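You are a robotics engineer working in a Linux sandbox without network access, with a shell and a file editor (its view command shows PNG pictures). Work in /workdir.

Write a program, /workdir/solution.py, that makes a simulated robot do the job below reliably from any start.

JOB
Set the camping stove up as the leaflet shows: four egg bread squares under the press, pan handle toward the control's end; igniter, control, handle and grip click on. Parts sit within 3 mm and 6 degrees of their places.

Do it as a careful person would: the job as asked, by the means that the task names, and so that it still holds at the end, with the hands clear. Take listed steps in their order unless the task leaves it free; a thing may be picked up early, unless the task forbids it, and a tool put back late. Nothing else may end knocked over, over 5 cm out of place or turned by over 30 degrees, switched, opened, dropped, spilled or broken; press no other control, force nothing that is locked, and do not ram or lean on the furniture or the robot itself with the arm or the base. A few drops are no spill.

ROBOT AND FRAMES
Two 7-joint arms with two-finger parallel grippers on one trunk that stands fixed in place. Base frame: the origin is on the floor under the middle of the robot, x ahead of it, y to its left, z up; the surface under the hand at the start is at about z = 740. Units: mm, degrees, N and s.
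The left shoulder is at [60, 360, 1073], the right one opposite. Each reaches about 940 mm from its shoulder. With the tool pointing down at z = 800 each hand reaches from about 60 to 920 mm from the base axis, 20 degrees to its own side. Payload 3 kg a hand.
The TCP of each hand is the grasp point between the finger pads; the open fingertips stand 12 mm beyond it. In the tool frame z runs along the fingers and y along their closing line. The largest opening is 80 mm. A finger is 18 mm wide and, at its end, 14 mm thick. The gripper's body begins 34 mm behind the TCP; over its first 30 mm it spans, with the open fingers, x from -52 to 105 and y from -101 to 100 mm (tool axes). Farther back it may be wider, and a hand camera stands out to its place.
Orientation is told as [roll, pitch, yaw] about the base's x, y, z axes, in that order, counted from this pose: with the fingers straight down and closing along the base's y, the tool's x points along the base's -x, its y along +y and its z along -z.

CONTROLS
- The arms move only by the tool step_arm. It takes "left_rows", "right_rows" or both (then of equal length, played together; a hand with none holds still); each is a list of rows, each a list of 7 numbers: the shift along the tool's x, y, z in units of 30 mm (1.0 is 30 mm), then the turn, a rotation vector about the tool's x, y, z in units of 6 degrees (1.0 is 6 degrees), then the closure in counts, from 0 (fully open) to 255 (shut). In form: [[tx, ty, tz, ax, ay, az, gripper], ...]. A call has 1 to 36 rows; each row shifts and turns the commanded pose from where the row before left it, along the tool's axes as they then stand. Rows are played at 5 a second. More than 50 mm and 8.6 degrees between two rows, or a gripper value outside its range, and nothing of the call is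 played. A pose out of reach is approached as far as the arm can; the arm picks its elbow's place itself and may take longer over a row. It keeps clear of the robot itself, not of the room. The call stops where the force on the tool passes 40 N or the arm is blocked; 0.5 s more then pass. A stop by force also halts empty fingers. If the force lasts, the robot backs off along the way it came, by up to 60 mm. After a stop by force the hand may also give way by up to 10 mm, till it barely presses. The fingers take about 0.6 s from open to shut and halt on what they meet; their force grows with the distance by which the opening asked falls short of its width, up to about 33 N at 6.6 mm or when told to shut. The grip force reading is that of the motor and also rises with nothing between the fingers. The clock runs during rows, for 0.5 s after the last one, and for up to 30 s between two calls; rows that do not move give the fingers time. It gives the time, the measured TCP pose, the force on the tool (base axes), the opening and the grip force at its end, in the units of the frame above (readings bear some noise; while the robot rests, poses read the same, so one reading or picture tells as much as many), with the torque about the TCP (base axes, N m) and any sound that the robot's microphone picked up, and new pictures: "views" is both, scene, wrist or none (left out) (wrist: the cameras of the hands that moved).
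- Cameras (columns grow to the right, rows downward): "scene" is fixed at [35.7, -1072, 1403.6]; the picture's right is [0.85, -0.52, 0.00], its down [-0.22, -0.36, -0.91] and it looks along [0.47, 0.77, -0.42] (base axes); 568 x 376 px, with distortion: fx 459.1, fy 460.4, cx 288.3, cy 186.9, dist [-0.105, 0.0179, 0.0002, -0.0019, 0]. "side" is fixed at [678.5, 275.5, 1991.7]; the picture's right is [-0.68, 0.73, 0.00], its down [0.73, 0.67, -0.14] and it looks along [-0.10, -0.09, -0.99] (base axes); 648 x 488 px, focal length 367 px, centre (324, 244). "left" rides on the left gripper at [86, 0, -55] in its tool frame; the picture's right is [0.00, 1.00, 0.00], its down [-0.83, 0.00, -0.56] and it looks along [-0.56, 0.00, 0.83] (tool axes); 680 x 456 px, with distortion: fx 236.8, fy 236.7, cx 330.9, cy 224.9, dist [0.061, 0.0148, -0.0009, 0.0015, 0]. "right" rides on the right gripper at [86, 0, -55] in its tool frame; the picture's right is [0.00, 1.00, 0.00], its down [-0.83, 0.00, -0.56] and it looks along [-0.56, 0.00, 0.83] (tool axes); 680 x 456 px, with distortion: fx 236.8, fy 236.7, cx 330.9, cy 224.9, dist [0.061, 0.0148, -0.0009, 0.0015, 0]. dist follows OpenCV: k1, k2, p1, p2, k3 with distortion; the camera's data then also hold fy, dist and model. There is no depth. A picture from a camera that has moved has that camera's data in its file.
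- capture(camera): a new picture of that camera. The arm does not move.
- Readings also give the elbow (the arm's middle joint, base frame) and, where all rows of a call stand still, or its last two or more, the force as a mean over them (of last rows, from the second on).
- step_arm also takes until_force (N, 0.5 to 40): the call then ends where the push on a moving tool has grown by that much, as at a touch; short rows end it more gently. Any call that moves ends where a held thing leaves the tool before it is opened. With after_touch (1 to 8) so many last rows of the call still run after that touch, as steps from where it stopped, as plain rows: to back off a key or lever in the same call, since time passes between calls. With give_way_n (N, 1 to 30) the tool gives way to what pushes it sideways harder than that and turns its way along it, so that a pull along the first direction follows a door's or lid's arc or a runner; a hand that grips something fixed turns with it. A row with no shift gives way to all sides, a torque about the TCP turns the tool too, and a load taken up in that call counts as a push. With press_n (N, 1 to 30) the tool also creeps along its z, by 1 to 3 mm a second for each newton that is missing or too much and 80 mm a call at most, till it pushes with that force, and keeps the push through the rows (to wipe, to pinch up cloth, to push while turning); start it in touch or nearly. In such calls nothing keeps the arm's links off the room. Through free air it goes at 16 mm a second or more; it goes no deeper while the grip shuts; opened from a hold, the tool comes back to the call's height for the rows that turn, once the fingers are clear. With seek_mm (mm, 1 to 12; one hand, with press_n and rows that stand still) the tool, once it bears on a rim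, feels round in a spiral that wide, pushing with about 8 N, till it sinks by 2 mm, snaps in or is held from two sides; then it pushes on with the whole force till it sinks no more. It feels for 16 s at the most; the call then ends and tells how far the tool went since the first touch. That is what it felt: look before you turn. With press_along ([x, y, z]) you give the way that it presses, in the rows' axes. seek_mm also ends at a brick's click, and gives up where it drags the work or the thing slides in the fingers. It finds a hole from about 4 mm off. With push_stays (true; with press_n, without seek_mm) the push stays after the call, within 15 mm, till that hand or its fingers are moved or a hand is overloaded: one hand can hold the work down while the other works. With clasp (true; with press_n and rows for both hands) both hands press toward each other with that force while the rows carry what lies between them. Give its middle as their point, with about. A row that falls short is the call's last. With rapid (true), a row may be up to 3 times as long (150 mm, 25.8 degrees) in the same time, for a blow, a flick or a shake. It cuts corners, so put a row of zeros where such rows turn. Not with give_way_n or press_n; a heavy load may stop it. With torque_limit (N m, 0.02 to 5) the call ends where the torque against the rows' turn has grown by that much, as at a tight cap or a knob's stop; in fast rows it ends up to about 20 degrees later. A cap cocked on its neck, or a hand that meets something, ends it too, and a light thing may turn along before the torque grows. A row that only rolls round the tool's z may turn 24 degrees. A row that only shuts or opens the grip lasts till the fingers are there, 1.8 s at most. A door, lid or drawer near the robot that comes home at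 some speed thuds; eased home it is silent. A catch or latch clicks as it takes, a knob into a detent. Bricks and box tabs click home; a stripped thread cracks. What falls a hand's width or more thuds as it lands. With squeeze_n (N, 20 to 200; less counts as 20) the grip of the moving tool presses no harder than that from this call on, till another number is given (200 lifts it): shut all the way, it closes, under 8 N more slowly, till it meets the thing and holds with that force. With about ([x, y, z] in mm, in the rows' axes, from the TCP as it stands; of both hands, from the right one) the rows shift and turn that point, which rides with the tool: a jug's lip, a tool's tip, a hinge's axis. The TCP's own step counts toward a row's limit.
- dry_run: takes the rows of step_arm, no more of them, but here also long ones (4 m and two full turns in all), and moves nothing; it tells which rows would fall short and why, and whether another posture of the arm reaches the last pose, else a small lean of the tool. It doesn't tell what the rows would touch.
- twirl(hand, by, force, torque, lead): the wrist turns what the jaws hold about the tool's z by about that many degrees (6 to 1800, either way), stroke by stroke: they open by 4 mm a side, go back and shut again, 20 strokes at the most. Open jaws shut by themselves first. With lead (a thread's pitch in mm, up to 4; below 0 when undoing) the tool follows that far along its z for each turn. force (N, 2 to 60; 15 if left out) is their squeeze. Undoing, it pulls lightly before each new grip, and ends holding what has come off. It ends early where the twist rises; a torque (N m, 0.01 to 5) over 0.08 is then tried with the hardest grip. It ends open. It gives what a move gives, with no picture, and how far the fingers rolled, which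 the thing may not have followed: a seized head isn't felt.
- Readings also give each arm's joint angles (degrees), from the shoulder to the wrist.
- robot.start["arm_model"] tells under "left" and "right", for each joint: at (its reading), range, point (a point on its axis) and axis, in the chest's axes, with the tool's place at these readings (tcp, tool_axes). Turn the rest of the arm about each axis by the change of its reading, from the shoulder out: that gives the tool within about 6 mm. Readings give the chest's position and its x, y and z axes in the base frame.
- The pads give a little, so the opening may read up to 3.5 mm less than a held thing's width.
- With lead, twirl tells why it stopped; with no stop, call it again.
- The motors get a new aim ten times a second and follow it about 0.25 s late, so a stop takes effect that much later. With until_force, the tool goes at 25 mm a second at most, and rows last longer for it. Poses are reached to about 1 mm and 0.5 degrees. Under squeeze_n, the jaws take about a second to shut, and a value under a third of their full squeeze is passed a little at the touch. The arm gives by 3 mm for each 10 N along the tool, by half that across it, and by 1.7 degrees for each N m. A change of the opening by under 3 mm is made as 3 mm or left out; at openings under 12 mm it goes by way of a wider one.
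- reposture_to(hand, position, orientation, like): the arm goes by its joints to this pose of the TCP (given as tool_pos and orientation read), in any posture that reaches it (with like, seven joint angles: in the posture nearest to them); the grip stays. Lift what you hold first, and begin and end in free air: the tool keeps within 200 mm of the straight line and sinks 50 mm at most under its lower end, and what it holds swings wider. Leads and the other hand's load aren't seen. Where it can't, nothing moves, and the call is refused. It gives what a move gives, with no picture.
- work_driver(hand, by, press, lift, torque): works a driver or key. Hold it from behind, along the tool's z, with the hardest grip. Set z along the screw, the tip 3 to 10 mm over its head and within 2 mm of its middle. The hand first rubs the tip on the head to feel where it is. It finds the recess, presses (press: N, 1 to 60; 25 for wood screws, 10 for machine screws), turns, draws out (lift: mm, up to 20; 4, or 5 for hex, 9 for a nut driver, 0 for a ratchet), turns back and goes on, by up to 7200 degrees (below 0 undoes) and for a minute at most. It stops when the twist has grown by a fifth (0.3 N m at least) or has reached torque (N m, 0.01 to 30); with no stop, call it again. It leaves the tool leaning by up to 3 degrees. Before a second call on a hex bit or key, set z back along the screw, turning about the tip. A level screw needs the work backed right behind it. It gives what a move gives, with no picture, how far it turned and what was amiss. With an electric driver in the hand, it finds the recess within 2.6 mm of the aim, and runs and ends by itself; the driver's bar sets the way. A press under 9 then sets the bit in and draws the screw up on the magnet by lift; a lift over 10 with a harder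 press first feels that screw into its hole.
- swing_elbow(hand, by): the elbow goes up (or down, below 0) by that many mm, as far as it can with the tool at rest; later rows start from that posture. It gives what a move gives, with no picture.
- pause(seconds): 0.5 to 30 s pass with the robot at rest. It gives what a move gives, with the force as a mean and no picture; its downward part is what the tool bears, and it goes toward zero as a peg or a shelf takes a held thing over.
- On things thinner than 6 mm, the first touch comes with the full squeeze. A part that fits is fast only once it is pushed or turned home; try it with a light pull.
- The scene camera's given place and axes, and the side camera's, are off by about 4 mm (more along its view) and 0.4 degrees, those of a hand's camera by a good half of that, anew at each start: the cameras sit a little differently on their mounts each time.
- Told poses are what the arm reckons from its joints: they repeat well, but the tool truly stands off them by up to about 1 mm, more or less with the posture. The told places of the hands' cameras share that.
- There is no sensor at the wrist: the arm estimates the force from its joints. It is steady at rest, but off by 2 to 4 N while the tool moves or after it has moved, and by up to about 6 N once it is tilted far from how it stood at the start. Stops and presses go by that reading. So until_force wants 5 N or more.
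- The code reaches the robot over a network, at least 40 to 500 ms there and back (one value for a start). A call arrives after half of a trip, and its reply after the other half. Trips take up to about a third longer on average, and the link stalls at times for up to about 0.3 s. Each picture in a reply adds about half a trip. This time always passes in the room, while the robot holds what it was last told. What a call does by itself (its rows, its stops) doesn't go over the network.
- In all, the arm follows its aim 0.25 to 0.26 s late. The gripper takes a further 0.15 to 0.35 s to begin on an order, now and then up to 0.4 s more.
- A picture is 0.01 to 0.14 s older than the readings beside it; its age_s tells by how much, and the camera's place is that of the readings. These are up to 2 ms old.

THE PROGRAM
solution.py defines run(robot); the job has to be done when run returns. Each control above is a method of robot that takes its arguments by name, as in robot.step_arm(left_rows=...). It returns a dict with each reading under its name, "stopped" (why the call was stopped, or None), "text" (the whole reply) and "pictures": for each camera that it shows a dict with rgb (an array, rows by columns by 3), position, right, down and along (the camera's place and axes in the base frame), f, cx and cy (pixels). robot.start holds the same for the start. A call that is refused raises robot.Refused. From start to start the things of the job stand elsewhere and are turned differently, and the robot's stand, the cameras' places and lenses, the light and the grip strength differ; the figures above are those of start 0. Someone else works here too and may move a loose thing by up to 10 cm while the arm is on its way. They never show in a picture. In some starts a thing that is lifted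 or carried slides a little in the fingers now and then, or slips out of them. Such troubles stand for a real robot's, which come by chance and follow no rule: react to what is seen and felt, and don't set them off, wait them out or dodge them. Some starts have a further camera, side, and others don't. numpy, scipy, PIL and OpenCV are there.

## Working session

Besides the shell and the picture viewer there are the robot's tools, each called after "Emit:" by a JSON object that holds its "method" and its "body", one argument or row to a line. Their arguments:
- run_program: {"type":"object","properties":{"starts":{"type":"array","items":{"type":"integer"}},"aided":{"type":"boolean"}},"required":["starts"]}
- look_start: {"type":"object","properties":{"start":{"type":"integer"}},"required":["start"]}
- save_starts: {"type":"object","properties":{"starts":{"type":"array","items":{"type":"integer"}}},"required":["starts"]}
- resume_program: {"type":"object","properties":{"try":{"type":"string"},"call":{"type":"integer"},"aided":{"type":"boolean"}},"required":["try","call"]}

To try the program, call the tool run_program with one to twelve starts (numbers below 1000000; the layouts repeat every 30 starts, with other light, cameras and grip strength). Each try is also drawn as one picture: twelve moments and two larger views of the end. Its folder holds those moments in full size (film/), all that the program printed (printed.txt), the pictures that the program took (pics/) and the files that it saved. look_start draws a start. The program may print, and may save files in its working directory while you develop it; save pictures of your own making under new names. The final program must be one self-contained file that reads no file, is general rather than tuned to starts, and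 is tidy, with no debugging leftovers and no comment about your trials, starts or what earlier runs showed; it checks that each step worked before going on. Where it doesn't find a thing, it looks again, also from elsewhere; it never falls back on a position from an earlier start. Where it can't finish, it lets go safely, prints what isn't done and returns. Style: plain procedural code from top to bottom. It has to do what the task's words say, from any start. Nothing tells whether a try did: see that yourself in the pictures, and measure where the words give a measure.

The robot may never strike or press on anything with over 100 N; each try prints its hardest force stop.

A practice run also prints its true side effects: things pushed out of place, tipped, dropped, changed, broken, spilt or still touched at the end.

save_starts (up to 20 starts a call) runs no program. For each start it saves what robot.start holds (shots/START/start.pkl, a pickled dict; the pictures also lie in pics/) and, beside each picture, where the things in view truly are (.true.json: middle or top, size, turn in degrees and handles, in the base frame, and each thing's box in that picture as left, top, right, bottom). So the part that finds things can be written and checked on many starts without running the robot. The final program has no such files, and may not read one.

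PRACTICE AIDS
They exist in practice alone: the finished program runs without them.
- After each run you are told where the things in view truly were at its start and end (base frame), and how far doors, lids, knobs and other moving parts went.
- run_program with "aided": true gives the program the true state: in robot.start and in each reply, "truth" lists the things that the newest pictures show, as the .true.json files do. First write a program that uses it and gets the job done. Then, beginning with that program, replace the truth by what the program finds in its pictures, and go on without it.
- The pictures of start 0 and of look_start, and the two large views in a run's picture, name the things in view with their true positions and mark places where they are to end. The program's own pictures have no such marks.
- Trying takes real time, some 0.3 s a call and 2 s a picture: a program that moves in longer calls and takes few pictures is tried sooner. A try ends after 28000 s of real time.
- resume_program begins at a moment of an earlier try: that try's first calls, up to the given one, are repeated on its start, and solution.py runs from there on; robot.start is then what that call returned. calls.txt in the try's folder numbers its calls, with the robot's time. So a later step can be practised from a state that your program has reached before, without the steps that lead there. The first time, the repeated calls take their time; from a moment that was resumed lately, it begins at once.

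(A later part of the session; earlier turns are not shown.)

```bash
cd /workdir; cat src/e_plan.py src/f_survey.py
```

```text
# ---------------------------------------------------------------- choosing grips

# The jaws' opening on each part. The soft bread is held by this opening, the rest by force.
WIDTH = dict(igniter=13, control=33, bowl=3, base=53, ring=55, cover=55, stand=5, pan=3, handle=22, bread=46.3,
             press=22, grip=33)
CLICKS = ('igniter', 'control', 'handle', 'grip')
PITCHES = (0, 5, 10, 15, 20, 30, 38, -10, -17, -28)
OPEN_BY, LOOSE_BY = 17, 6
DETOUR = 12.0


def pinch(x, y, z, yaw, pitch, roll, gap, floor=0.0):
    """The tool's pose with the pads' middle at the point, or as much higher as the open fingers need."""
    R = attitude(yaw, pitch, roll)
    depth = np.abs(R[2]) @ [9, (gap + OPEN_BY) / 2 + 14.4, 9]
    return pose(vec(x, y, max(z, floor + depth + 2)) - 3 * R[:, 2], R)


def holds(name):
    """The ways to hold an upright part: the point between the pads, yaw, roll, opening and a price.

    Those with a price of 5 or more serve only to fetch it.
    """
    gap = WIDTH[name]
    if name == 'bowl':
        return [(0, 78.5 * side, 13, 0, -9 * side, gap, 0) for side in (-1, 1)]
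    if name == 'pan':
        return [(*(spin(yaw) @ vec(0, 78 * side, 17)), yaw, -9 * side, gap, 0)
                for yaw in (0, 90, 180, 270) for side in (-1, 1) if (spin(yaw) @ vec(0, side, 0))[0] < 0.5]
    if name == 'stand':
        return [(r, r, 42, yaw, 0, gap, r - 38.5 > 0) for r in (38, 45) for yaw in (45, 225)]
    if name == 'handle':
        return [(x, 0, 11, yaw, roll, gap, 5 * (x > 0) + abs(roll) / 2) for yaw in (0, 180)
                for x in (0, 35, 65, 95) for roll in ((0, -12, 12) if x else (0,))]
    if name == 'bread':
        return ([(x, 0, 15.5, 0, roll, gap, abs(x) / 5 + abs(roll)) for x in (0, -11, 11) for roll in (0, -8, 8)]
                + [(0, 0, 15.5, yaw, 0, 60.8, 10) for yaw in (39, 45, 51)])
    z = dict(grip=19, ring=11).get(name, 12)
    return [(0, 0, z, yaw, roll, gap, abs(roll)) for yaw in range(0, dict(control=360, press=90).get(name, 1), 15)
            for roll in ((0, -9, 9) if name in ('base', 'control', 'grip') else (0,))]


def grips(name):
    """All grips of a part: the tool's pose in the part's frame as it takes it and as it then holds it."""
    found = []
    for (x, y, z, yaw, roll, gap, price), pitch in itertools.product(holds(name), PITCHES):
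        hold = pinch(x, y, z, yaw, pitch, roll, gap, dict(press=5.3).get(name, 0))
        fits = price < 5 and abs(pitch) <= (20 if name in CLICKS + ('bread',) else 38)
        price += (pitch / 14) ** 2 * (1.5 if pitch < 0 else 1)
        found.append(dict(take=hold, hold=hold, gap=gap, fits=fits, price=price))
    # The igniter lies on its side. The closing jaws swing it into line; a slanted grip serves to stand it up.
    for yaw, swing, pitch in itertools.product((0, 90, 180, 270), (0, -20, 20), (0, 15, 30, 42, -15)):
        if name == 'igniter' and (pitch < 40 or yaw + swing == 0):
            gap, x = (26, 0) if yaw % 180 else (13, 2.8)
            take, hold = (inverse(LYING) @ pinch(x, 0, 0, yaw + s, pitch, 0, gap, -0.7) for s in (swing, 0))
            found.append(dict(take=take, hold=hold, gap=gap, fits=False,
                              price=(pitch / 25) ** 2 + abs(swing) / 2 + yaw % 180 / 10))
    return [grip for grip in found if not inside(name, carry(grip['take'], BODY), 4).any()]


def variants(name, T):
    """The poses in which the part would look just as it does at T."""
    step = 360 if tilt(T) > 45 or name == 'control' else PERIOD[name] or 15
    return np.array([T @ flat(0, 0, 0, yaw) for yaw in range(0, 360, step)])


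def rate(name, T, tools, gaps, heights, open_by):
    """For each hand and each tool pose in the part's frame: the lowest cost at T, and the part's pose for it."""
    turned = variants(name, T)
    costs = np.empty((len(SIDE), len(tools), len(turned)))
    for (side, hand), gap in itertools.product(enumerate(SIDE), np.unique(gaps)):
        poses = (turned[None] @ tools[gaps == gap, None]).reshape(-1, 4, 4)
        joints, links, body, tips = rooms(hand, poses, heights, finger_points(gap, gap + open_by)).T
        free = (joints >= 0) & (links >= 0) & (body >= 5) & (tips >= 2.5) & (poses[:, 2, 2] < -0.6)
        far = free & (SIDE[hand] * poses[:, 1, 3] < -50)
        free[far] = arms_apart(hand, poses[far] + pose(110 * UP) - np.eye(4), parking(partner(hand))) > 25
        cost = (10 / np.clip(tips, 1, 7.5) + 30 / np.clip(body, 1, 20) + 20 / np.clip(joints + 3, 1, 40)
                + 6 / np.clip(links + 3, 1, 20) + np.maximum(-SIDE[hand] * poses[:, 1, 3] - 100, 0) / 50 - 3.6)
        costs[side, gaps == gap] = np.where(free, cost, np.inf).reshape(-1, len(turned))
    return costs.min(2), turned[costs.argmin(2)]


def layovers(name, things, heights):
    """Poses in which a part can be set down in the open, to be taken anew."""
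    free = np.uint8(heights[..., 0] <= TABLE)
    room = np.minimum(cv2.distanceTransform(free, cv2.DIST_L2, 5) * CELL, 150)
    room = room * ((MAP[..., 0] > 400) & (MAP[..., 0] < 740) & (np.abs(MAP[..., 1]) < 380))
    room -= np.linalg.norm(MAP - vec(560, -100, 0), axis=-1) / 15
    middle = dict(handle=flat(-51.5, 0, 0), igniter=LYING).get(name, np.eye(4))
    period = 360 if name in ('igniter', 'control') else PERIOD[name]
    places = []
    for _ in range(3):
        i, j = np.unravel_index(np.argmax(room), room.shape)
        if room[i, j] > np.linalg.norm(carry(middle, hull(name))[:, :2], axis=1).max():
            places += [flat(MAP_X[i], MAP_Y[j], TABLE, yaw) @ middle for yaw in range(0, max(period, 1), 30)]
        cv2.circle(room, (int(j), int(i)), round(130 / CELL), 0, -1)
    if name == 'igniter':
        places += [things['stove'] @ flat(x, y, 57.8) for x, y in ((85, 55), (45, -62), (-92, 60), (-92, -60))]
    return places


def fingertip(R, gap):
    """From the TCP, the lowest point of the shut fingers, or of the upper one if they are open."""
    upper = np.sign(R[2, 1] + 1e-9) * (gap / 2 + vec(0, 14.4))
    corners = np.array([(x, y, 12) for x in (-9, 9) for y in (upper if gap else (-14.4, 14.4))]) @ R.T
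    return corners[corners[:, 2] < corners[:, 2].min() + 0.5].mean(0)


def brace(hand, at_tool, heights):
    """How the other hand can hold the pan down while this one is at at_tool; None if it can't."""
    leans = [attitude(yaw, pitch) for yaw in range(0, 360, 15) for pitch in (0, 10, 20, -10)]
    poses = np.array([seat('pan') @ pose(vec(-42, y, 3.6) - fingertip(R, 0), R) for R in leans for y in (-22, 22)])
    joints, links, body, tips = rooms(partner(hand), poses + pose(4 * UP) - np.eye(4), heights, finger_points(0, 0)).T
    room = np.min([arms_apart(partner(hand), poses, moved(at_tool, up * UP)) for up in (-50, 0, 50)], 0)
    free = (joints >= 5) & (links >= 0) & (body >= 5) & (tips >= 2.5) & (room >= 12)
    return poses[np.argmax(np.where(free, np.minimum(room, 45) - 1000 * poses[:, 2, 2], -np.inf))] if free.any() else None


def plan(name, things, goal, avoid=None):
    """The next move of a part: to goal if one grip serves, else to a layover. None if no grip reaches it.

    With avoid, a map of later obstacles, it goes to a layover from which it can be fetched then.
    """
    part = kind(name)
    options = grips(part)
    taken, held, gaps, price, fits = (np.array([grip[key] for grip in options])
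                                      for key in ('take', 'hold', 'gap', 'price', 'fits'))
    heights = obstacles(things, [name])
    take, sources = rate(part, things[name], taken, gaps, heights, OPEN_BY)
    take += price
    if not np.isfinite(take).any():
        return None
    below = dict(cover='ring', bread='pan').get(part)
    finish, goals = rate(part, goal, held, gaps, obstacles(things, [name, below]), LOOSE_BY)
    finish[:, ~fits] = np.inf
    for side, k in np.argwhere(np.isfinite(finish)) if part == 'handle' else ():
        if brace(list(SIDE)[side], goals[side, k] @ held[k], heights) is None:
            finish[side, k] = np.inf
    ends = [(finish, goals)] if avoid is None else []
    if avoid is not None or (take + finish).min() > DETOUR:
        heights = heights if avoid is None else np.maximum(heights, avoid)
        stops = [rate(part, T, held, gaps, heights, OPEN_BY) for T in layovers(part, things, heights)]
        onward = finish
        for _ in range(2 if stops else 0):
            values = [DETOUR + (cost + price + onward).min() for cost, _ in stops]
            onward = np.minimum(finish, np.min([cost + value for (cost, _), value in zip(stops, values)], 0))
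        ends += [(cost + values[k], turned) for k, (cost, turned) in enumerate(stops)]
    totals = np.array([take + cost for cost, _ in ends])
    if not np.isfinite(totals).any():
        return None
    end, side, k = np.unravel_index(np.argmin(totals), totals.shape)
    return dict(options[k], hand=list(SIDE)[side], source=sources[side, k], target=ends[end][1][side, k],
                final=ends[end][1] is goals, cost=totals.min())


def plan_drag(name, things):
    """For a part that no grip reaches: how a fingertip on its top can draw it nearer.

    The farther behind the part's middle the fingertip bears, the less it can tip it.
    """
    T, heights = things[name], obstacles(things, [name])
    top = relief(name, T)
    crest = top > top.max() - 2.5
    inner = cv2.erode(np.uint8(crest), brush(5)) > 0
    spots = np.dstack([MAP[..., :2], top])[inner if inner.any() else crest]
    middle = spots.mean(0)
    outside = carry(T, hull(name))
    outside = outside[outside[:, 2] > T[2, 3] + 4]
    best = dict(merit=-np.inf)
    for hand, bearing, gap in itertools.product(SIDE, (0, -25, 25, -60, 60), (0, 20, 27)):
        way = -spin(bearing) @ unit((middle - vec(450, 0.7 * middle[1], 0)) * [1, 1, 0])
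        shifts = np.arange(0, 91, 10)[:, None] * way
        shifts = shifts[np.cumprod(clearance(heights, outside + shifts[:, None], 4).min(1) >= 0) > 0]
        axis = np.cross(unit((middle - W['shoulder'][hand]) * [1, 1, 0]), UP)
        leans = np.array([pose(-fingertip(R, gap), R) for angle in (0, 15, 20, 24, 28, 32, 36) for yaw in range(0, 360, 8)
                          for R in [turn(axis * angle) @ attitude(yaw)]])
        fingers = finger_points(gap, gap)
        for share in (0.85, 0.7, 0.5, 0.3, 0.1):
            depth, aside = (spots - middle) @ -way, np.abs(np.cross(spots - middle, way)[:, 2])
            poses = leans + pose(spots[np.argmin(np.abs(depth - np.quantile(depth, share)) + 0.3 * aside)]) - np.eye(4)
            poses = poses[posture(hand, poses)[0] >= 0]
            points = carry(inverse(T), spread(poses, fingers))
            poses = poses[~(inside(name, points, 2) & (points @ T[2, :3] < middle[2] - T[2, 3] - 2)).any(1)]
            strokes = np.zeros(len(poses), int)
            for k, shift in enumerate(shifts):
                going = np.flatnonzero(strokes == k)
                joints, links, body, tips = rooms(hand, poses[going] + pose(shift) - np.eye(4), heights, fingers).T
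                strokes[going[(joints >= 0) & (links >= 0) & (body >= 4) & (tips >= 2.5)]] += 1
            merit = strokes + 16 * share + 5 * poses[:, 2, 2] ** 2 - abs(bearing) / 20 - gap / 20
            for k in np.flatnonzero(strokes > 2):
                if merit[k] > best['merit']:
                    best = dict(merit=merit[k], hand=hand, gap=gap, start=poses[k], shift=shifts[strokes[k] - 1])
    return best if 'hand' in best else None
# ---------------------------------------------------------------- keeping track of the things

# Where the hands look from (x, y, z, yaw, pitch): first the whole table, then from other sides.
OUTLOOKS = dict(left=[(560, 330, 1010, 0, 18), (740, 330, 1000, 0, 10), (720, 90, 1000, 0, 12), (540, 90, 1010, 0, 16)],
                right=[(560, -280, 1010, 0, 18), (740, -280, 1000, 0, 10), (620, -400, 1010, 0, 12)])
SECOND_OUTLOOKS = dict(left=[(420, 330, 980, 0, 0), (640, 60, 990, -100, 5), (760, 200, 990, -150, 10)],
                       right=[(420, -120, 980, 0, 0), (620, -120, 990, 100, 5), (780, -200, 970, 30, 5)])

# The leaflet's steps: on what each part is centred, and its place in that thing's frame.
CELLS = [(x * 37.5, y * 37.5, 3.6) for x in (-1, 1) for y in (-1, 1)]
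SEATS = {'igniter': ('stove', (-30, -40, 62)), 'control': ('stove', (88, -55, 59)), 'bowl': ('stove', (-30, 0, 58)),
         'base': ('stove', (-30, 0, 62)), 'ring': ('stove', (-30, 0, 80)), 'cover': ('stove', (-30, 0, 86.5)),
         'stand': ('stove', (-30, 0, 61)), 'pan': ('stove', (-30, 0, 108)), 'handle': ('pan', (100, 0, 23.3)),
         **{f'bread {k + 1}': ('pan', cell) for k, cell in enumerate(CELLS)},
         'press': ('pan', (0, 0, 21.5)), 'grip': ('press', (0, 0, 21))}
CONVINCING = 0.2


def seat(name):
    """Where a part belongs, by the present place of what carries it."""
    carrier, place = SEATS[name]
    return (W['things'][carrier] if carrier in W['fitted'] else seat(carrier)) @ flat(*place)


def besides(name):
    return [thing for thing in W['things'].items() if thing[0] != name]


def read_mark(view, T):
    """The control's pose, turned so that its y axis runs along the white mark."""
    steps = np.arange(-15, 15.1, 0.25)
    grid = np.stack(np.broadcast_arrays(steps[:, None], steps, height('control')), -1)
    bright = sample(view['soft'], project(view, carry(T, grid)), cv2.INTER_CUBIC).min(2)
    distance = np.linalg.norm(grid[..., :2], axis=-1)
    ground, peak = np.median(bright[distance < 13]), bright[distance < 11].max()
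    weight = np.maximum(bright - (ground + peak) / 2, 0) * (distance < 14.5)
    labels = cv2.connectedComponents(np.uint8(weight > 0))[1]
    mark = labels == labels.flat[np.argmax(weight * (distance < 11))]
    if peak < 1.3 * ground or (weight[mark] > 0).sum() < 60:
        return None
    middle = np.average(grid[mark][:, :2], 0, weight[mark])
    along = np.linalg.eigh(np.cov(grid[mark][:, :2].T, aweights=weight[mark]))[1][:, 1]
    if abs(along @ unit(middle)) < 0.9:
        return None
    return T @ flat(0, 0, 0, heading(along * np.sign(along @ middle) + 0.5 * unit(middle)) - 90)


def pin_contrast(view, T):
    """How plainly the view shows the igniter's thin pin where the pose T has it."""
    eye = view['at'][:3, 3]
    axis = carry(T, np.arange(26, 29.6, 0.5)[:, None] * UP)
    across = unit(np.cross(T[:3, 2], axis[0] - eye))
    shown = in_sight(view, axis) & ~hidden(axis, eye, [('igniter', T)])
    strip = axis[:, None] + np.arange(-3.25, 3.3, 0.25)[:, None] * across
    profile = (np.log(sample(view['soft'], project(view, strip))) * shown[:, None, None]).mean(0)
    left, middle, right = profile[:-16], profile[8:-8], profile[16:]
    return (np.linalg.norm(middle - (left + right) / 2, axis=1) - np.linalg.norm(left - right, axis=1) / 2).max()


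def oriented(name, T, views):
    """The pose T with what the outline doesn't tell: where the control's mark and the igniter's pin point."""
    views = best_views(views, T)
    if name == 'control':
        return next((M for M in (read_mark(view, T) for view in views) if M is not None), T)
    if name == 'igniter' and tilt(T) > 45:
        reverse = T @ pose(24 * UP, turn([180, 0, 0]))
        return reverse if sum(pin_contrast(view, reverse) - pin_contrast(view, T) for view in views) > 0.03 else T
    return T


def measure(name, T, views, slack=6.0, others=None):
    """The pose of a thing that rests at about T, or None if the views don't show it there."""
    turns = 0 if not PERIOD[kind(name)] and tilt(T) < 45 else min(12, 60 * slack / radius(name))
    T, support = fit(name, T, views, (slack, slack, 0, 0, 0, turns), others=besides(name) if others is None else others)
    return oriented(name, T, views) if support > CONVINCING else None


def update(name, T):
    """Notes a thing's new pose; the parts that it carries go with it."""
    change = T @ inverse(W['things'][name])
    for part in W['fitted']:
        if part in SEATS and SEATS[part][0] == name:
            update(part, change @ W['things'][part])
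    W['things'][name] = T


def look_round(outlooks):
    views = []
    for hand, places in outlooks.items():
        get_ready(hand, 80)
        for x, y, z, yaw, pitch in places:
            travel(hand, pose((x, y, z), attitude(yaw, pitch)))
            views.append(look(hand))
            add_tones(views[-1])
    return views


def floors():
    """The levels on which a loose part may lie, each with the map cells that it covers."""
    near = (MAP[..., 0] > 300) & (MAP[..., 1] > W['things'].get('stove', np.eye(4))[1, 3] - 470)
    yield TABLE, open_table(W['walls'], W['things'].items()) & near
    for name, level in (('pan', 3.6), ('press', 5.3), ('stove', 57.8)):
        if name in W['fitted']:
            yield W['things'][name][2, 3] + level, relief(name, W['things'][name]) > 0


def find_parts(views):
    """Finds the stove and all loose parts in the views, and returns the names of those that it misses."""
    things = W['things']
    for part in SHAPES:
        names = [name for name in ('stove', *SEATS) if kind(name) == part and name not in things]
        for floor, allowed in floors():
            for T in locate(part, views, allowed, list(things.items()), len(names), floor) if names else ():
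                things[names.pop(0)] = oriented(part, T, views)
    return [name for name in ('stove', *SEATS) if name not in things]


def survey():
    """Looks over the table and maps it anew, with a second round of looks if a part doesn't show."""
    views = look_round(OUTLOOKS)
    if 'walls' not in W:
        W['room'] = W['walls'] = map_walls(views)
    if 'stove' in W['fitted']:
        found = locate('stove', views, W['walls'] <= TABLE, [])
        if found:
            update('stove', found[0])
    W['things'] = {name: T for name, T in W['things'].items() if name in W['fitted']}
    if find_parts(views):
        W['room'] = np.maximum(W['walls'], map_clutter(views, W['walls'], W['things'].items()))
        views += look_round(SECOND_OUTLOOKS)
        find_parts(views)
    W['room'] = np.maximum(W['walls'], map_clutter(views, W['walls'], W['things'].items()))
    if 'stove' in W['things'] and not W['fitted']:
        W['fitted'].append('stove')


def begin(robot):
    start = robot.start
    W.clear()
    W.update(robot=robot, last=start, lens={}, closure=dict.fromkeys(SIDE, 0), clicked=False, load=None, unsure=True,
             things={}, fitted=[], room=np.full(MAP.shape[:2], TABLE, np.float32))
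    W['shoulder'] = {hand: np.add(start['chest position'], start['arm_model'][hand]['point'][0]) for hand in SIDE}
    for hand in SIDE:
        calibrate(hand, start['pictures'][hand], tool(hand), opening(hand))
```

```bash
cd /workdir; cat src/g_job.py src/h_main.py
```

```text
# ---------------------------------------------------------------- handling one part

HOVER = 50 * UP
BREAD_SQUEEZE = 3.0
SOCKETS = CLICKS + ('base', 'ring', 'cover')


def approach(name, hand, at_tool, T):
    """Hovers over at_tool and returns the pose of the part, which was at T, as seen from there."""
    travel(hand, moved(at_tool, HOVER))
    seen = measure(name, T, [look(hand)])
    if seen is None:
        raise RuntimeError('it is no longer where it was')
    return seen


def lower(hand, at_tool, force=7):
    """Goes down to at_tool, feeling its way at the end, and returns how far short of it the tool is."""
    above = tool(hand)[2, 3] - at_tool[2, 3]
    move(hand, moved(at_tool, above * UP), moved(at_tool, min(above, 28) * UP), pace=14)
    move(hand, at_tool, pace=4, until_force=force)
    return tool(hand)[2, 3] - at_tool[2, 3]


def downward(hand, inward=0.19):
    """The way to press, in the tool's axes. The arm yields outward under load; inward makes up for that."""
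    radial = unit((tool(hand)[:3, 3] - W['shoulder'][hand]) * [1, 1, 0])
    return (unit(-UP - inward * radial) @ tool(hand)[:3, :3]).tolist()


def rise(hand, by=HOVER):
    move(hand, moved(tool(hand), by), pace=14)


def close_on(name, hand, at_tool, gap):
    if lower(hand, at_tool) > 2.5:
        raise RuntimeError('the fingers met something on their way down')
    set_gap(hand, gap - BREAD_SQUEEZE if kind(name) == 'bread' else 0)
    if not 0.5 * gap < opening(hand) < gap + 8:
        raise RuntimeError('the jaws did not close on it')


def take(name, step):
    """Grips a part and lifts it. W['load'] then tells how it sits in the hand."""
    hand, gap = step['hand'], step['gap']
    get_ready(hand, gap + OPEN_BY)
    source = approach(name, hand, step['source'] @ step['take'], step['source'])
    if apart(source, step['source']) > 4 or np.linalg.norm((source - step['source'])[:3, :3]) > 0.3:
        W['things'][name] = source
        return False
    close_on(name, hand, source @ step['take'], gap)
    off = (inverse(tool(hand)) @ source - inverse(step['take']))[:3, 3] * [1, 0, 1]
    W['load'] = dict(hand=hand, name=name, held=moved(inverse(step['hold']), off), gap=opening(hand),
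                     taken_at=tool(hand))
    del W['things'][name]
    rise(hand)
    return True


def check_load(view):
    """Makes sure that the part is still in the hand, and measures how it sits there."""
    load = W['load']
    name, T, at_tool = load['name'], view['tool'] @ load['held'], view['tool']
    wide = radius(name) > 40 or kind(name) == 'bread'
    swing = (6, 6, 3) if wide else (0, 0, 0)
    firm, firm_support = fit(name, T, [view], (2.5, 1.2, 1.0, *swing), at_tool)
    slid, slid_support = fit(name, T, [view], (12, 1.2, 12, swing[0], 14, swing[2]), at_tool, tries=1500)
    unseen = max(firm_support, slid_support) < 0.15
    if opening(load['hand']) < 0.5 * load['gap'] or (unseen and kind(name) == 'bread'):
        W['load'] = None
        raise RuntimeError('it is no longer in the hand')
    if slid_support > firm_support + 0.15:
        T = slid
    elif firm_support > CONVINCING and wide and name != 'handle':
        T = firm
    if name == 'control':
        T = oriented(name, T, [view])
    load['held'] = inverse(at_tool) @ T
    return T


def carry_to(target):
    """Carries the load to just over target and returns what the hand's camera sees there."""
    load = W['load']
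    travel(load['hand'], moved(target @ inverse(load['held']), HOVER), carry(load['held'], hull(load['name'], 8)))
    view = look(load['hand'])
    check_load(view)
    return view


def set_level(target):
    """The tool's pose that puts the load at target; a round part keeps the turn that it has."""
    load = W['load']
    if not PERIOD[kind(load['name'])] and load['name'] != 'control':
        now = inverse(target) @ tool(load['hand']) @ load['held']
        target = target @ flat(0, 0, 0, heading(now[:3, 0]))
    return target @ inverse(load['held'])


def release(at):
    load, W['load'] = W['load'], None
    W['things'][load['name']] = at
    set_gap(load['hand'], load['gap'] + (LOOSE_BY + BREAD_SQUEEZE if kind(load['name']) == 'bread' else 1.6 * LOOSE_BY))
    rise(load['hand'])


def set_down(target):
    """Sets the load down in the open."""
    name, hand = W['load']['name'], W['load']['hand']
    carry_to(target)
    lower(hand, moved(set_level(target), -(0.5 if kind(name) == 'bread' else 4) * UP), 5)
    release(target)
    seen = measure(name, target, [look(hand)], 12)
    if seen is None:
        raise RuntimeError('it did not stay where it was set down')
    W['things'][name] = seen


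def drag(name, step):
    """Draws a part that is out of the jaws' reach nearer, with a fingertip on its top."""
    hand, T = step['hand'], W['things'][name]
    back = -20 * step['start'][:3, 2]
    get_ready(hand, step['gap'])
    seen = W['things'][name] = approach(name, hand, moved(step['start'], back), T)
    if apart(seen, T) > 2:
        return
    start = moved(step['start'], (seen - T)[:3, 3])
    if lower(hand, moved(start, back + 2 * UP)) > 2:
        raise RuntimeError('the fingers met something on their way down')
    move(hand, moved(start, 2 * UP), moved(start, -3 * UP), pace=3, until_force=6)
    strokes = int(np.linalg.norm(step['shift']) / 3)
    stroke = np.r_[step['shift'] @ tool(hand)[:3, :3] / 30 / strokes, 0, 0, 0]
    send(hand, [np.zeros(6)] * 6 + [stroke] * strokes, press_n=4 if kind(name) == 'bread' else 7,
         press_along=downward(hand, 0))
    move(hand, moved(tool(hand), 3 * UP + back), moved(tool(hand), HOVER + back), pace=10)
    seen = measure(name, moved(seen, step['shift']), [look(hand)], 15)
    if seen is None:
        raise RuntimeError('it did not follow the fingers')
    W['things'][name] = seen
# ---------------------------------------------------------------- fitting a part

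def sight_carrier(name, view):
    """Measures anew the thing on which a part is centred."""
    carrier, load = SEATS[name][0], W['load']
    others = besides(carrier) + ([(name, view['tool'] @ load['held'])] if load else [])
    for slack in (2.5, 10):
        T = measure(carrier, W['things'][carrier], [view], slack, others)
        if T is not None:
            return update(carrier, T)
    raise RuntimeError(f'the {carrier} is no longer where it was')


def hold_pan_down(hand, at_tool):
    """The other hand leans on the pan, which the push on its tab would tip."""
    spot = brace(hand, at_tool, obstacles(W['things']))
    if spot is None:
        raise RuntimeError('the other hand has no room to hold the pan')
    set_gap(partner(hand), 0)
    travel(partner(hand), moved(spot, HOVER))
    if lower(partner(hand), moved(spot, -2 * UP), 6) > 8:
        raise RuntimeError('the other hand did not reach the floor of the pan')
    rest(partner(hand), 6, press_n=20, press_along=downward(partner(hand)), push_stays=True)


def push_home(name, hand, at_tool):
    """Lowers a part into its socket, feeling for it if need be, and presses until it clicks if it should."""
    W['clicked'] = False
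    if lower(hand, moved(at_tool, -2 * UP), 6) > 5.3:
        rest(hand, 3, press_n=12, press_along=downward(hand, 0), seek_mm=5)
    if tool(hand)[2, 3] - at_tool[2, 3] > 3.3 and not W['clicked']:
        raise RuntimeError('it did not go into its place')
    for force in (10, 15, 20, 25, 30) if name in CLICKS else ():
        if not W['clicked']:
            rest(hand, 6, press_n=force, press_along=downward(hand))
    if name in CLICKS and not W['clicked']:
        raise RuntimeError('it did not click')


def misfit(name):
    """A part's shift from its seat, in the seat's axes, and its turn."""
    miss = inverse(seat(name)) @ W['things'][name]
    period = 360 if name == 'control' else PERIOD[kind(name)]
    return miss[:2, 3], wrap(heading(miss[:3, 0]), period) if period else 0.0


def rise_over(T, hand):
    """Takes the camera straight above T, from where the errors of a part's edges cancel."""
    leans = [T[:3, :3] @ attitude(yaw, 20) for yaw in (-90, 90)]
    poses = np.array([pose(T[:3, 3] + 230 * UP - R @ LENS, R) for R in leans])
    cost = np.linalg.norm(poses - tool(hand), axis=(1, 2)) + 1000 * (posture(hand, poses)[0] < 5)
    travel(hand, poses[np.argmin(cost)])


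def inspect(name, hand):
    """Measures a part that has been let go of, and what it is centred on."""
    if name in ('pan', 'press'):
        rise_over(W['things'][name], hand)
    view = look(hand)
    sight_carrier(name, view)
    seen = measure(name, W['things'][name], [view])
    if seen is None:
        raise RuntimeError('it is not where it was put')
    update(name, seen)


def reseat(name, aim):
    """Lifts a part by a hair, sets it down at aim and returns the hand that did it."""
    step = plan(name, W['things'], aim)
    if step is None or not step['final']:
        raise RuntimeError('no hand can get at it')
    hand, start = step['hand'], step['source'] @ step['take']
    if not PERIOD[name]:
        aim = pose(aim[:3, 3], W['things'][name][:3, :3])
    turned = variants(name, aim)
    aim = turned[np.argmin(np.linalg.norm(turned - step['source'], axis=(1, 2)))]
    get_ready(hand, step['gap'] + OPEN_BY)
    travel(hand, moved(start, HOVER))
    close_on(name, hand, start, step['gap'])
    move(hand, moved(start, 6 * UP), moved(aim @ step['take'], 6 * UP), pace=2)
    move(hand, moved(aim @ step['take'], -1.5 * UP), pace=2, until_force=6)
    set_gap(hand, opening(hand) + 1.6 * LOOSE_BY)
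    update(name, aim @ inverse(step['source']) @ W['things'][name])
    rise(hand)
    return hand


def nudge(name, hand, outward):
    """Pushes a bread out to its place with one pad, while the other finger hangs outside the pan."""
    place = seat(name)
    along = place[:3, :3] @ outward
    near_face = (carry(inverse(place) @ W['things'][name], hull(name)) @ outward).min()
    end = place[:3, 3] + (40 - SHAPES['bread'][0]['a']) * along + 19 * UP
    poses = np.array([pose(end, attitude(heading(along) + yaw, pitch)) for yaw in (-90, 90) for pitch in (0, 10, -10)])
    joints, links, body, _ = rooms(hand, poses, obstacles(W['things']), finger_points(80, 80)).T
    cost = np.linalg.norm(poses[:, :3, :3] - tool(hand)[:3, :3], axis=(1, 2)) + 30 * poses[:, 2, 2]
    cost[(joints < 2) | (links < 0) | (body < 5)] = np.inf
    if not np.isfinite(cost).any():
        raise RuntimeError('the hand has no room to push it into place')
    end = poses[np.argmin(cost)]
    start = moved(end, (near_face + SHAPES['bread'][0]['a'] - 3) * along)
    set_gap(hand, 80)
    travel(hand, moved(start, HOVER))
    if lower(hand, start, 5) > 2:
        raise RuntimeError('the fingers met something on their way down')
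    move(hand, end, pace=1.5)
    move(hand, moved(end, -3 * along), moved(end, HOVER - 3 * along), pace=10)
    W['things'][name] = moved(W['things'][name], ((place - W['things'][name])[:3, 3] @ along) * along)
    inspect(name, hand)


def square_bread(name, hand):
    for _ in range(4):
        shift, angle = misfit(name)
        outward = np.sign(SEATS[name][1][:2])
        axis = np.argmin(shift * outward)
        if (shift * outward)[axis] > -1.3 and abs(angle) < 3:
            return
        nudge(name, hand, np.eye(3)[axis] * outward[axis])


def sits_within(name, slack, twist):
    shift, angle = misfit(name)
    return np.linalg.norm(shift) < slack and abs(angle) < twist


def square_up(name, slack, twist):
    """Sets a part down anew while it sits off its place, each time allowing for the last miss."""
    allowance = np.zeros(3)
    for attempt in range(3):
        if sits_within(name, slack + 0.2 * attempt, twist * (1 + 0.2 * attempt)):
            return
        inspect(name, reseat(name, seat(name) @ flat(*allowance[:2], 0, allowance[2])))
        allowance -= 0.7 * np.hstack(misfit(name))


def install(name, step):
    """Puts the load in its place, lets go and tells whether it sits well."""
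    hand, part = step['hand'], kind(name)
    offset = inverse(seat(name)) @ step['target']
    if part == 'bread':
        # A finger doesn't fit between a bread in its place and the wall, so it is set down short of it.
        closing = np.abs((offset @ step['hold'])[:3, 1]).round()
        offset = moved(offset, -4.5 * closing * np.sign(SEATS[name][1]))
    sight_carrier(name, carry_to(seat(name) @ offset))
    at_tool = set_level(seat(name) @ offset)
    if part == 'handle':
        hold_pan_down(hand, at_tool)
        view = look(hand)
        check_load(view)
        sight_carrier(name, view)
        at_tool = set_level(seat(name) @ offset)
    if part in SOCKETS:
        push_home(name, hand, at_tool)
    elif lower(hand, moved(at_tool, -(0.3 if part == 'bread' else 3) * UP), 5) > 7:
        raise RuntimeError('it met something on its way down')
    release(seat(name) @ offset)
    if part in CLICKS:
        W['fitted'].append(name)
    if part == 'handle':
        rise(partner(hand))
        park(partner(hand))
    if part in ('handle', 'grip'):
        # The push may have shifted what it went onto; the long handle also needs the pan well in line.
        inspect(SEATS[name][0], hand)
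        square_up(SEATS[name][0], *dict(handle=(1.2, 0.6), grip=(1.8, 3))[name])
    if part in CLICKS:
        return
    inspect(name, hand)
    if part == 'bread':
        square_bread(name, hand)
    elif sits_within(name, 6, 10):
        square_up(name, *dict(press=(1.4, 2), pan=(2, 2)).get(name, (1.9, 3.5)))
    if sits_within(name, 2.6, 5):
        W['fitted'].append(name)


# ---------------------------------------------------------------- the job

def pick_bread(name):
    """Gives the name of the next bread to the loose one that is easiest to fetch."""
    things = W['things']
    loose = [other for other in things if kind(other) == 'bread' and other not in W['fitted']]
    steps = [plan(other, things, seat(name)) for other in loose]
    inside_pan = [things[other][2, 3] > TABLE + 80 for other in loose]
    if loose:
        best = loose[np.argmin([(step['cost'] if step else 999) - 1000 * there for step, there in zip(steps, inside_pan)])]
        T = things.pop(best)
        if name in things:
            things[best] = things[name]
        things[name] = T


def advance(name):
    """Makes the next move with a part and tells whether it is in its place."""
    if name in W['fitted']:
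        return True
    if kind(name) == 'bread':
        pick_bread(name)
    if name not in W['things'] or 'stove' not in W['fitted']:
        raise RuntimeError('it is nowhere to be seen')
    if not shift_part(name):
        raise RuntimeError('no hand can get at it')
    return name in W['fitted']


def shift_part(name, avoid=None):
    """Makes the best move with a part: to its place, to a layover or just nearer. False if there is none."""
    step = plan(name, W['things'], seat(name), avoid)
    if step is None:
        step = plan_drag(name, W['things'])
        if step is not None:
            drag(name, step)
    elif take(name, step):
        install(name, step) if step['final'] else set_down(step['target'])
    return step is not None


def make_way(_):
    """Moves a part into the open that the growing stove would shut in; tells whether none is left."""
    later = dict(W['things'])
    finished = {name: seat(name) for name in SEATS}
    for name in SEATS:
        if name in later and name not in W['fitted'] and kind(name) in ('handle', 'bread', 'press', 'grip'):
            step = plan(name, later, seat(name))
            if (step is None or not step['final']) and shift_part(name, obstacles(finished)):
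                return False
        later[name] = finished[name]
    return True


def let_go():
    """Lifts both hands clear, and sets what one still holds back down where it was taken."""
    load = W['load']
    for hand in SIDE:
        if tool(hand)[2, 3] < 960:
            rise(hand, min(960 - tool(hand)[2, 3], 50) * UP)
    if load and W['load']:
        hand = load['hand']
        park(partner(hand))
        travel(hand, moved(load['taken_at'], HOVER), carry(load['held'], hull(load['name'], 8)))
        lower(hand, load['taken_at'], 5)
        release(load['taken_at'] @ load['held'])


def persist(action, name, moves):
    """Repeats an action until it is done. After any trouble the hands let go and the table is mapped anew."""
    for _ in range(moves):
        try:
            if W['unsure']:
                let_go()
                survey()
                W['unsure'] = False
            if action(name):
                return True
        except RuntimeError as trouble:
            print(f'{name}: {trouble}')
            W['unsure'] = True
    return False


def withdraw(_):
    for hand in SIDE:
        set_gap(hand, 80) if tool(hand)[2, 3] > 950 else None
        park(hand)
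    return True


def run(robot):
    begin(robot)
    for name in SEATS:
        if name in ('bowl', 'stand'):
            persist(make_way, 'making way', 12)
        if not persist(advance, name, 12):
            break
    persist(withdraw, 'withdrawing', 3)
    left = [name for name in SEATS if name not in W['fitted']]
    print('Not done: ' + ', '.join(left) if left else 'The stove is set up.')
```

```bash
cd /workdir; cat dev/hook.py dev/off.py dev/build.py dev/lg.py tmp/v1.py dev/sub.py; ls runs | tail -30
```

```text
# ---- dev logging
import sys,pickle,time,traceback
np.set_printoptions(suppress=True,precision=1,linewidth=200)
_LOG=open('log.txt','w',buffering=1); _N=[0]
_NAMES={'camping stove':'stove','drip bowl':'bowl','burner base':'base','flame ring':'ring','flame cover':'cover','pot stand':'stand','griddle pan':'pan','egg bread square':'bread','bread press':'press','igniter':'igniter','gas control':'control','griddle handle':'handle','press grip':'grip'}
_print=print
def print(*a): _print(*a); log('PRINT',*a)
def log(*a): _print(f"{W.get('last',{}).get('t',0):6.1f}",*a,file=_LOG)
def _true(name,T=None):
    tr=W['last'].get('truth') or []
    if isinstance(tr,dict): tr=tr['things']
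    c=[t for t in tr if _NAMES.get(t['name'])==kind(name)]
    if not c: return ''
    if T is None: return str([(t['centre'],t['yaw'],t['tilt'],t['foot_top_z']) for t in c])
    m=carry(T,vec(*{'stove':(0,7,0),'pan':(16.5,0,0),'handle':(51.5,0,0),'igniter':(0,0,12)}.get(name,(0,0,0))))
    t=min(c,key=lambda t:np.linalg.norm(m[:2]-t['centre'][:2])); per=360 if name=='control' else PERIOD[kind(name)]
    return f"| err {m[:2]-t['centre'][:2]} z {T[2,3]-t['foot_top_z'][0]:.1f} yaw {wrap(heading(T[:3,0])-t['yaw'],per) if per else 0:.1f} truetilt {t['tilt']}"
def _p(T): return f"{T[:3,3]} y{heading(T[:3,0]):.1f} t{tilt(T):.1f}"
def _wrap(name,after):
    f=globals()[name]
    def g(*a,**k):
        r=f(*a,**k); after(r,*a,**k); return r
    globals()[name]=g
_send=send
def send(hand,rows,**o):
    try: return _send(hand,rows,**o)
    finally:
        r=W['last']
        if o or r['stopped'] or r.get('heard') or len(rows)==1: log('   ',hand[0],len(rows),{k:v for k,v in o.items() if k!='press_along'} or '',r[hand+'_tool_pos'],'F',r[hand+'_force'],'gap',r[hand+'_finger_gap'],r[hand+'_grasp_force'],f"el{np.linalg.norm(r[hand+'_elbow']-posture(hand,tool(hand)[None])[2][0,-1]):.0f}",r.get('heard') or '',str(r['stopped'] or '')[:110])
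def _look(v,hand):
    _N[0]+=1; v['n']=_N[0]; pickle.dump(dict({k:v[k] for k in('f','fy','cx','cy','dist','at','tool','hand')},jpg=cv2.imencode('.jpg',v['rgb'],[1,95])[1],gap=opening(hand),things=dict(W['things']),load=W['load'],truth=W['last'].get('truth')),open(f'v{_N[0]:03d}.pkl','wb'))
_wrap('look',_look)
def _fit(r,name,T,views,span,*a,**k):
    if 'tones' not in views[0]: log('  fit',name,'v',[v.get('n') for v in views],f's={r[1]:.2f}','d',r[0][:3,3]-T[:3,3],Rotation.from_matrix(r[0][:3,:3]@T[:3,:3].T).as_rotvec(degrees=True),_true(name,r[0]))
_wrap('fit',_fit)
_wrap('inspect',lambda r,name,hand: log('MISFIT',name,*np.round(np.hstack(misfit(name)),1)))
_cl=check_load
def check_load(view):
    ld=W['load']; before=ld['held'].copy(); log('  load',ld['name'],'prior',_true(ld['name'],view['tool']@before),'gap',opening(ld['hand'])); return _cl(view)
def _plan(r,name,things,*a,**k):
    if things is W['things']: log('PLAN',name,r and (r['hand'],'final' if r['final'] else 'layover',f"c{r['cost']:.1f}",'take',state_of(r['hand'],r['source']@r['take']),'put',state_of(r['hand'],r['target']@r['hold'])))
_wrap('plan',_plan)
_wrap('plan_drag',lambda r,name,things: log('DRAG',name,r and (r['hand'],state_of(r['hand'],r['start']),r['shift'])))
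_wrap('command',lambda r,c,**k: c=='reposture_to' and log('REPOSTURE',k['hand'],W['last'][k['hand']+'_joint angles'],W['last']['stopped']))
_wrap('oriented',lambda r,n,T,vs: n=='igniter' and tilt(T)>45 and log('   pin','same' if r is T else 'FLIPPED',[(round(float(pin_contrast(v,r)),2),round(float(pin_contrast(v,r@pose(24*UP,turn([180,0,0])))),2)) for v in best_views(vs,T)]))
_S=[0]
def _survey(r):
    _S[0]+=1
    log('SURVEY missing',[n for n in SEATS if n not in W['things']],'; '.join(f'{n} {T[:2,3].round()}' for n,T in W['things'].items() if n not in W['fitted'][1:]))
    pickle.dump({k:W[k] for k in('room','walls','things','fitted','lens','shoulder')},open(f'w{_N[0]:03d}.pkl','wb'))
_wrap('survey',_survey)
_sv=survey
def survey():
    if _S[0]>=MAX_SURVEYS: raise SystemError('too many surveys')
    _sv()
MAX_SURVEYS=4
if 'run' in globals():
    _run=run
    def run(robot):
        t0=time.time()
        try: _run(robot)
        except SystemError: print('gave up (dev limit)')
        except Exception: log(traceback.format_exc()); raise
        finally: log('END real',round(time.time()-t0),'cpu',round(time.process_time()))
# offline helpers: exec the src modules, load survey data
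import glob,pickle,sys,time,json,warnings
warnings.simplefilter('ignore')
for f in sorted(glob.glob('/workdir/src/[a-z]_*.py')): exec(compile(open(f).read(),f,'exec'))
np.set_printoptions(suppress=True,precision=2,linewidth=170)
L=lambda f:pickle.load(open(f,'rb'))
NAMES={'camping stove':'stove','drip bowl':'bowl','burner base':'base','flame ring':'ring','flame cover':'cover','pot stand':'stand','griddle pan':'pan','egg bread square':'bread','bread press':'press','igniter':'igniter','gas control':'control','griddle handle':'handle','press grip':'grip'}
def true_pose(t):
    n=NAMES[t['name']]; off={'stove':(0,7,0),'pan':(16.5,0,0),'handle':(51.5,0,0)}.get(n,(0,0,0)); p=np.array(t['centre'],float)-spin(t['yaw'])@off; p[2]=t['foot_top_z'][0]
    return n,flat(*p,t['yaw'])
def truth_of(s):
    things={}
    for f in glob.glob(f'/workdir/shots/{s}/pics/*.true.json'):
        for t in json.load(open(f))['things']: things[(t['name'],tuple(t['centre']))]=t
    return [true_pose(t) for t in things.values() if t['name'] in NAMES]
def tool_of(r,h): return pose(r[h+'_tool_pos'],Rotation.from_euler('xyz',r[h+'_orientation'],degrees=True).as_matrix()@DOWN)
def cal_start(s):
    d=L(f'/workdir/shots/{s}/start.pkl'); W['lens']={}
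    for h in SIDE: calibrate(h,d['pictures'][h],tool_of(d,h),d[h+'_finger_gap'])
    return d
def old_view(f,h=None):
    p=L(f); h=p.get('hand',h); at=pose(p['position'],np.c_[p['right'],p['down'],p['along']])
    if 'tool' in p: T=pose(*p['tool'])
    else: T=at@inverse(pose(LENS,np.c_[[0,1,0],[-.82646,0,-.563],[-.563,0,.82646]]))
    v=make_view(p,h,T,p.get('gap',80)); v['name']=f.split('/')[-1][:-4]; return v
def overlay(name,T,view,size=300,others=()):
    P=visible_edges(name,T,view,others)[0]
    u=project(view,carry(T,hull(name))); u=np.clip(u,0,[680,456]); lo=u.min(0);hi=u.max(0); c=(lo+hi)/2; k=size/(max(hi-lo)*1.2+10)
    im=cv2.warpAffine((255*(view['rgb'][:,:,::-1]/255)**.7).astype(np.uint8),np.array([[k,0,size/2-k*c[0]],[0,k,size/2-k*c[1]]]),(size,size),flags=cv2.INTER_CUBIC)
    for q in project(view,P): cv2.circle(im,tuple(int(a) for a in (k*(q-c)+size/2)*16),14,(0,0,255) if kind(name)!='grip' else (0,255,0),-1,cv2.LINE_AA,4)
    return np.ascontiguousarray(im[::-1,::-1])
def sheet(T,out='/workdir/tmp/a.png',cols=5):
    T=list(T)
    while len(T)%cols: T.append(T[0]*0)
    cv2.imwrite(out,np.vstack([np.hstack(T[i:i+cols]) for i in range(0,len(T),cols)]))
def loopfit(name,groups):
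    """groups: [(T,views,span)], prints corrected (half size, z) of each edge loop"""
    keys=[(k,e) for k,s in enumerate(SHAPES[name]) for e in s['edges'] if e!='s']; nk=len(keys); x=np.zeros(2*nk+6*len(groups))
    def geo(k,e):
        s=SHAPES[name][k]; return {'t':(s['z1'],0),'b':(s['z0'],s['flare']),'i':(s['z1'],s['wall']),'u':(s['z0'],s['wall'])}[e]
    for reach in (3,2,1.5,1.5,1.5):
        pri=np.r_[np.full(2*nk,1/2**2),np.concatenate([1/np.maximum(np.array(g[2],float),1e-3)**2 for g in groups])]; H=np.diag(pri); b=-pri*x; cnt=np.zeros(nk)
        for gi,(T,views,span) in enumerate(groups):
            o=2*nk+6*gi
            for v in views:
                for n,(k,e) in enumerate(keys):
                    P,Tn=loop(SHAPES[name][k],*geo(k,e),1.5); N=np.cross(Tn,UP); eye=v['at'][:3,3]
                    ok=in_sight(v,carry(T,P))&~hidden(carry(T,P),eye,[(name,T)])
                    if ok.sum()<3: continue
                    P,Tn,N=P[ok],Tn[ok],N[ok]
                    def f(x): 
                        D=nudges(x[None,o:o+6],pose(T[:3,3])); u,nn=trace(v,(carry(T,P+x[2*n]*N+x[2*n+1]*UP),Tn@T[:3,:3].T),D); return u[0],nn[0]
                    u,nn=f(x); m,fo=nearest_edges(v,u,nn,reach); J=np.zeros((len(x),len(u)))
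                    for j in [2*n,2*n+1,*range(o,o+6)]: J[j]=((f(x+1e-3*np.eye(len(x))[j])[0]-u)*nn).sum(1)/1e-3
                    w=fo/(1+(m/(.4*reach))**2); H+=(J*w)@J.T; b+=(J*w)@m; cnt[n]+=w.sum()/len(groups)
        x+=np.linalg.solve(H,b)
    for n,(k,e) in enumerate(keys[:8]):
        z,ins=geo(k,e); print(f'   {name} solid {k} {e}: b={SHAPES[name][k]["b"]-ins+x[2*n]:.2f} z={z+x[2*n+1]:.2f} (d {x[2*n]:+.2f} {x[2*n+1]:+.2f}) n={cnt[n]:.0f}')
def run_view(run,n):
    r,_,st=str(run).partition('_'); d=L(glob.glob(f'/workdir/runs/{int(r):03d}_start{st or "*"}/v{n:03d}.pkl')[0]); d['rgb']=cv2.imdecode(d['jpg'],1)
    W.setdefault('lens',{})[d['hand']]=inverse(d['tool'])@d['at']
    v=make_view(d,d['hand'],d['tool'],d['gap']); v.update(things=d['things'],load=d['load'],truth=d['truth'],n=n); return v
def crop(view,p,half=25,size=300,gamma=.7):
    c=project(view,np.array(p,float)); k=size/(2*half*view['f']/((np.array(p)-view['at'][:3,3])@view['at'][:3,2]))
    im=cv2.warpAffine((255*(view['rgb'][:,:,::-1]/255)**gamma).astype(np.uint8),np.array([[k,0,size/2-k*c[0]],[0,k,size/2-k*c[1]]]),(size,size),flags=cv2.INTER_CUBIC)
    return np.ascontiguousarray(im[::-1,::-1])
def whole(view,things,scale=.62):
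    im=(255*(view['rgb'][:,:,::-1]/255)**.7).astype(np.uint8)
    for n,T in things:
        for q in project(view,visible_edges(n,T,view,[o for o in things if o[0]!=n])[0]): cv2.circle(im,tuple(int(a) for a in q*16),16,(0,0,255),-1,cv2.LINE_AA,4)
    return cv2.resize(np.ascontiguousarray(im[::-1,::-1]),None,fx=scale,fy=scale,interpolation=cv2.INTER_AREA)
def truths(v):
    tr=v['truth']; tr=tr['things'] if isinstance(tr,dict) else tr
    return [true_pose(t) for t in tr if t['name'] in NAMES]
def shapefit(name,make,x0,groups,prior=1.5):
    """groups: [(T,views,span,others)]; make(x)->shape list"""
    nk=len(x0); x=np.r_[x0,np.zeros(6*len(groups))].astype(float); xin=x.copy()
    for reach in (3,2,1.5,1.5,1.5,1.5):
        pri=np.r_[np.full(nk,1/prior**2),np.concatenate([1/np.maximum(np.array(g[2],float),1e-3)**2 for g in groups])]; H=np.diag(pri); b=-pri*(x-xin); res=[]
        for gi,(T,views,span,others) in enumerate(groups):
            o=nk+6*gi
            for v in views:
                eye=v['at'][:3,3]
                def f(x,ok=None):
                    SHAPES[name]=make(x[:nk]); P,Tn=outline(name,carry(inverse(T),eye)); P=carry(T,P); Tn=Tn@T[:3,:3].T
                    if ok is None: return in_sight(v,P)&~hidden(P,eye,[(name,T),*others])
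                    u,nn=trace(v,(P[ok],Tn[ok]),nudges(x[None,o:o+6],pose(T[:3,3]))); return u[0],nn[0]
                ok=f(x)
                if ok.sum()<5: continue
                u,nn=f(x,ok); m,fo=nearest_edges(v,u,nn,reach); J=np.zeros((len(x),len(u)))
                for j in [*range(nk),*range(o,o+6)]: J[j]=((f(x+1e-5*np.eye(len(x))[j],ok)[0]-u)*nn).sum(1)/1e-5
                w=fo/(1+(m/(.4*reach))**2); H+=(J*w)@J.T; b+=(J*w)@m; res.append(np.mean(w))
        x+=np.linalg.solve(H,b)
    SHAPES[name]=make(x[:nk]); print(name,x[:nk],'+-',np.sqrt(np.diag(np.linalg.inv(H)))[:nk],'inl',round(np.mean(res),2)); return x[:nk],x[nk:].reshape(-1,6)
import glob,sys
parts=[open(f).read().strip('\n') for f in sorted(glob.glob('/workdir/src/[a-z]_*.py'))]
text='\n\n\n'.join(parts)+'\n'
for extra in sys.argv[1:]: text+='\n\n'+open(extra).read()
open('/workdir/solution.py','w').write(text); compile(text,'solution.py','exec'); print(len(text.splitlines()),'lines')
import sys,glob,re
r,_,st=sys.argv[1].partition('_'); f=glob.glob(f'/workdir/runs/{int(r):03d}_start{st or "*"}/log.txt')[0]; a=float(sys.argv[2]) if len(sys.argv)>2 else 0; b=float(sys.argv[3]) if len(sys.argv)>3 else 1e9; pat=sys.argv[4] if len(sys.argv)>4 else ''
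for l in open(f):
    try: t=float(l.split()[0])
    except Exception: print(l.rstrip()); continue
    if not a<=t<=b or not re.search(pat,l): continue
    if not pat and (re.search(r'^\s*\S+\s+[lr] 1  \[',l) and re.search(r' 0\.[0-3] el',l) or 'REPOSTURE' in l): continue
    l=re.sub(r'stopped in row (\d+) \((left|right) hand\): the force on the tool changed.*','TOUCH',l)
    l=re.sub(r"array|'|until_force|truetilt|\(|\)|,",'',l); l=re.sub(r'-?0\. ','0 ',l); l=re.sub(r' +',' ',l).replace('[ ','[').replace(' ]',']').replace('-0.]','0]').replace('[0 0 0.]','0').replace('[0 0 0]','0')
    if 'SURVEY' in l and len(sys.argv)<6: l=l[:l.index(']')+1]
    print(l.strip()[:210])
exec(open('/workdir/dev/off.py').read())
run=sys.argv[1]; S=[]
for a in sys.argv[2:]:
    n,*names=a.split(','); v=run_view(run,int(n)); th=dict(v['things'])
    if v['load']: th[v['load']['name']]=v['tool']@v['load']['held']
    S.append(whole(v,[(k,T) for k,T in th.items() if kind(k) in names]))
sheet(S,cols=3)
def sub(p,a,b):
    p='/workdir/'+p; s=open(p).read(); assert s.count(a)==1,(p,a,s.count(a)); open(p,'w').write(s.replace(a,b))
006_start10
006_start2
006_start3
006_start4
006_start5
006_start6
006_start7
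006_start8
006_start9
007_start1
008_start1
009_start1
010_start1
011_start1
012_start1
013_start1
014_start31
015_start1
016_start0
016_start10
016_start3
016_start4
017_start6
018_start6
019_start6
020_start6
021_start6
022_start6
023_start6
023_start9
```

```bash
cd /workdir; python3 dev/lg.py 23_6 0 400 'control|TOUCH' | head -50; echo; python3 dev/lg.py 23_9 0 400 'control' | head -40
```

```text
29.1 SURVEY missing []
82.5 SURVEY missing []
179.1 PLAN control left final c1.4 take [543.4 -141. 755. 2.2 4.5 -26.2] put [579.5 26.2 814. 4.2 2.7 -57.6]
184.3 fit control v [24] s=0.53 d [1. -0.5 0] 0 | err [0.1 -0.4] z 0.0 yaw 2.8 0
194.3 load control prior | err [0.9 0.9] z 0.0 yaw -2.3 0 gap 32.9
194.3 fit control v [25] s=0.50 d [0.6 -0.8 -0.1] 0 | err [1.5 0.1] z -0.1 yaw -2.3 0
194.3 fit control v [25] s=0.60 d [1.6 -2.5 -1.5] [-3.5 -2.3 0] | err [2.5 -1.7] z -1.5 yaw -2.4 0

28.7 SURVEY missing []
139.2 PLAN control left final c1.3 take [401.1 -108.8 755. 4.3 2.6 -58.2] put [580.9 -70.8 814. 2.5 -4.3 -150.2]
154.4 fit control v [16] s=0.59 d [-0.4 1.2 0] 0 | err [-0.5 0.6] z 0.0 yaw 1.8 0
165.7 load control prior | err [1.2 1.2] z 0.6 yaw -2.8 0 gap 33.0
165.7 fit control v [17] s=0.44 d [-1. -0.5 0.1] 0 | err [0.2 0.7] z 0.7 yaw -2.8 0
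165.7 fit control v [17] s=0.65 d [-3.4 -2. -2.5] [-2.1 3.6 0] | err [-2.2 -0.8] z -1.9 yaw -2.7 0
```

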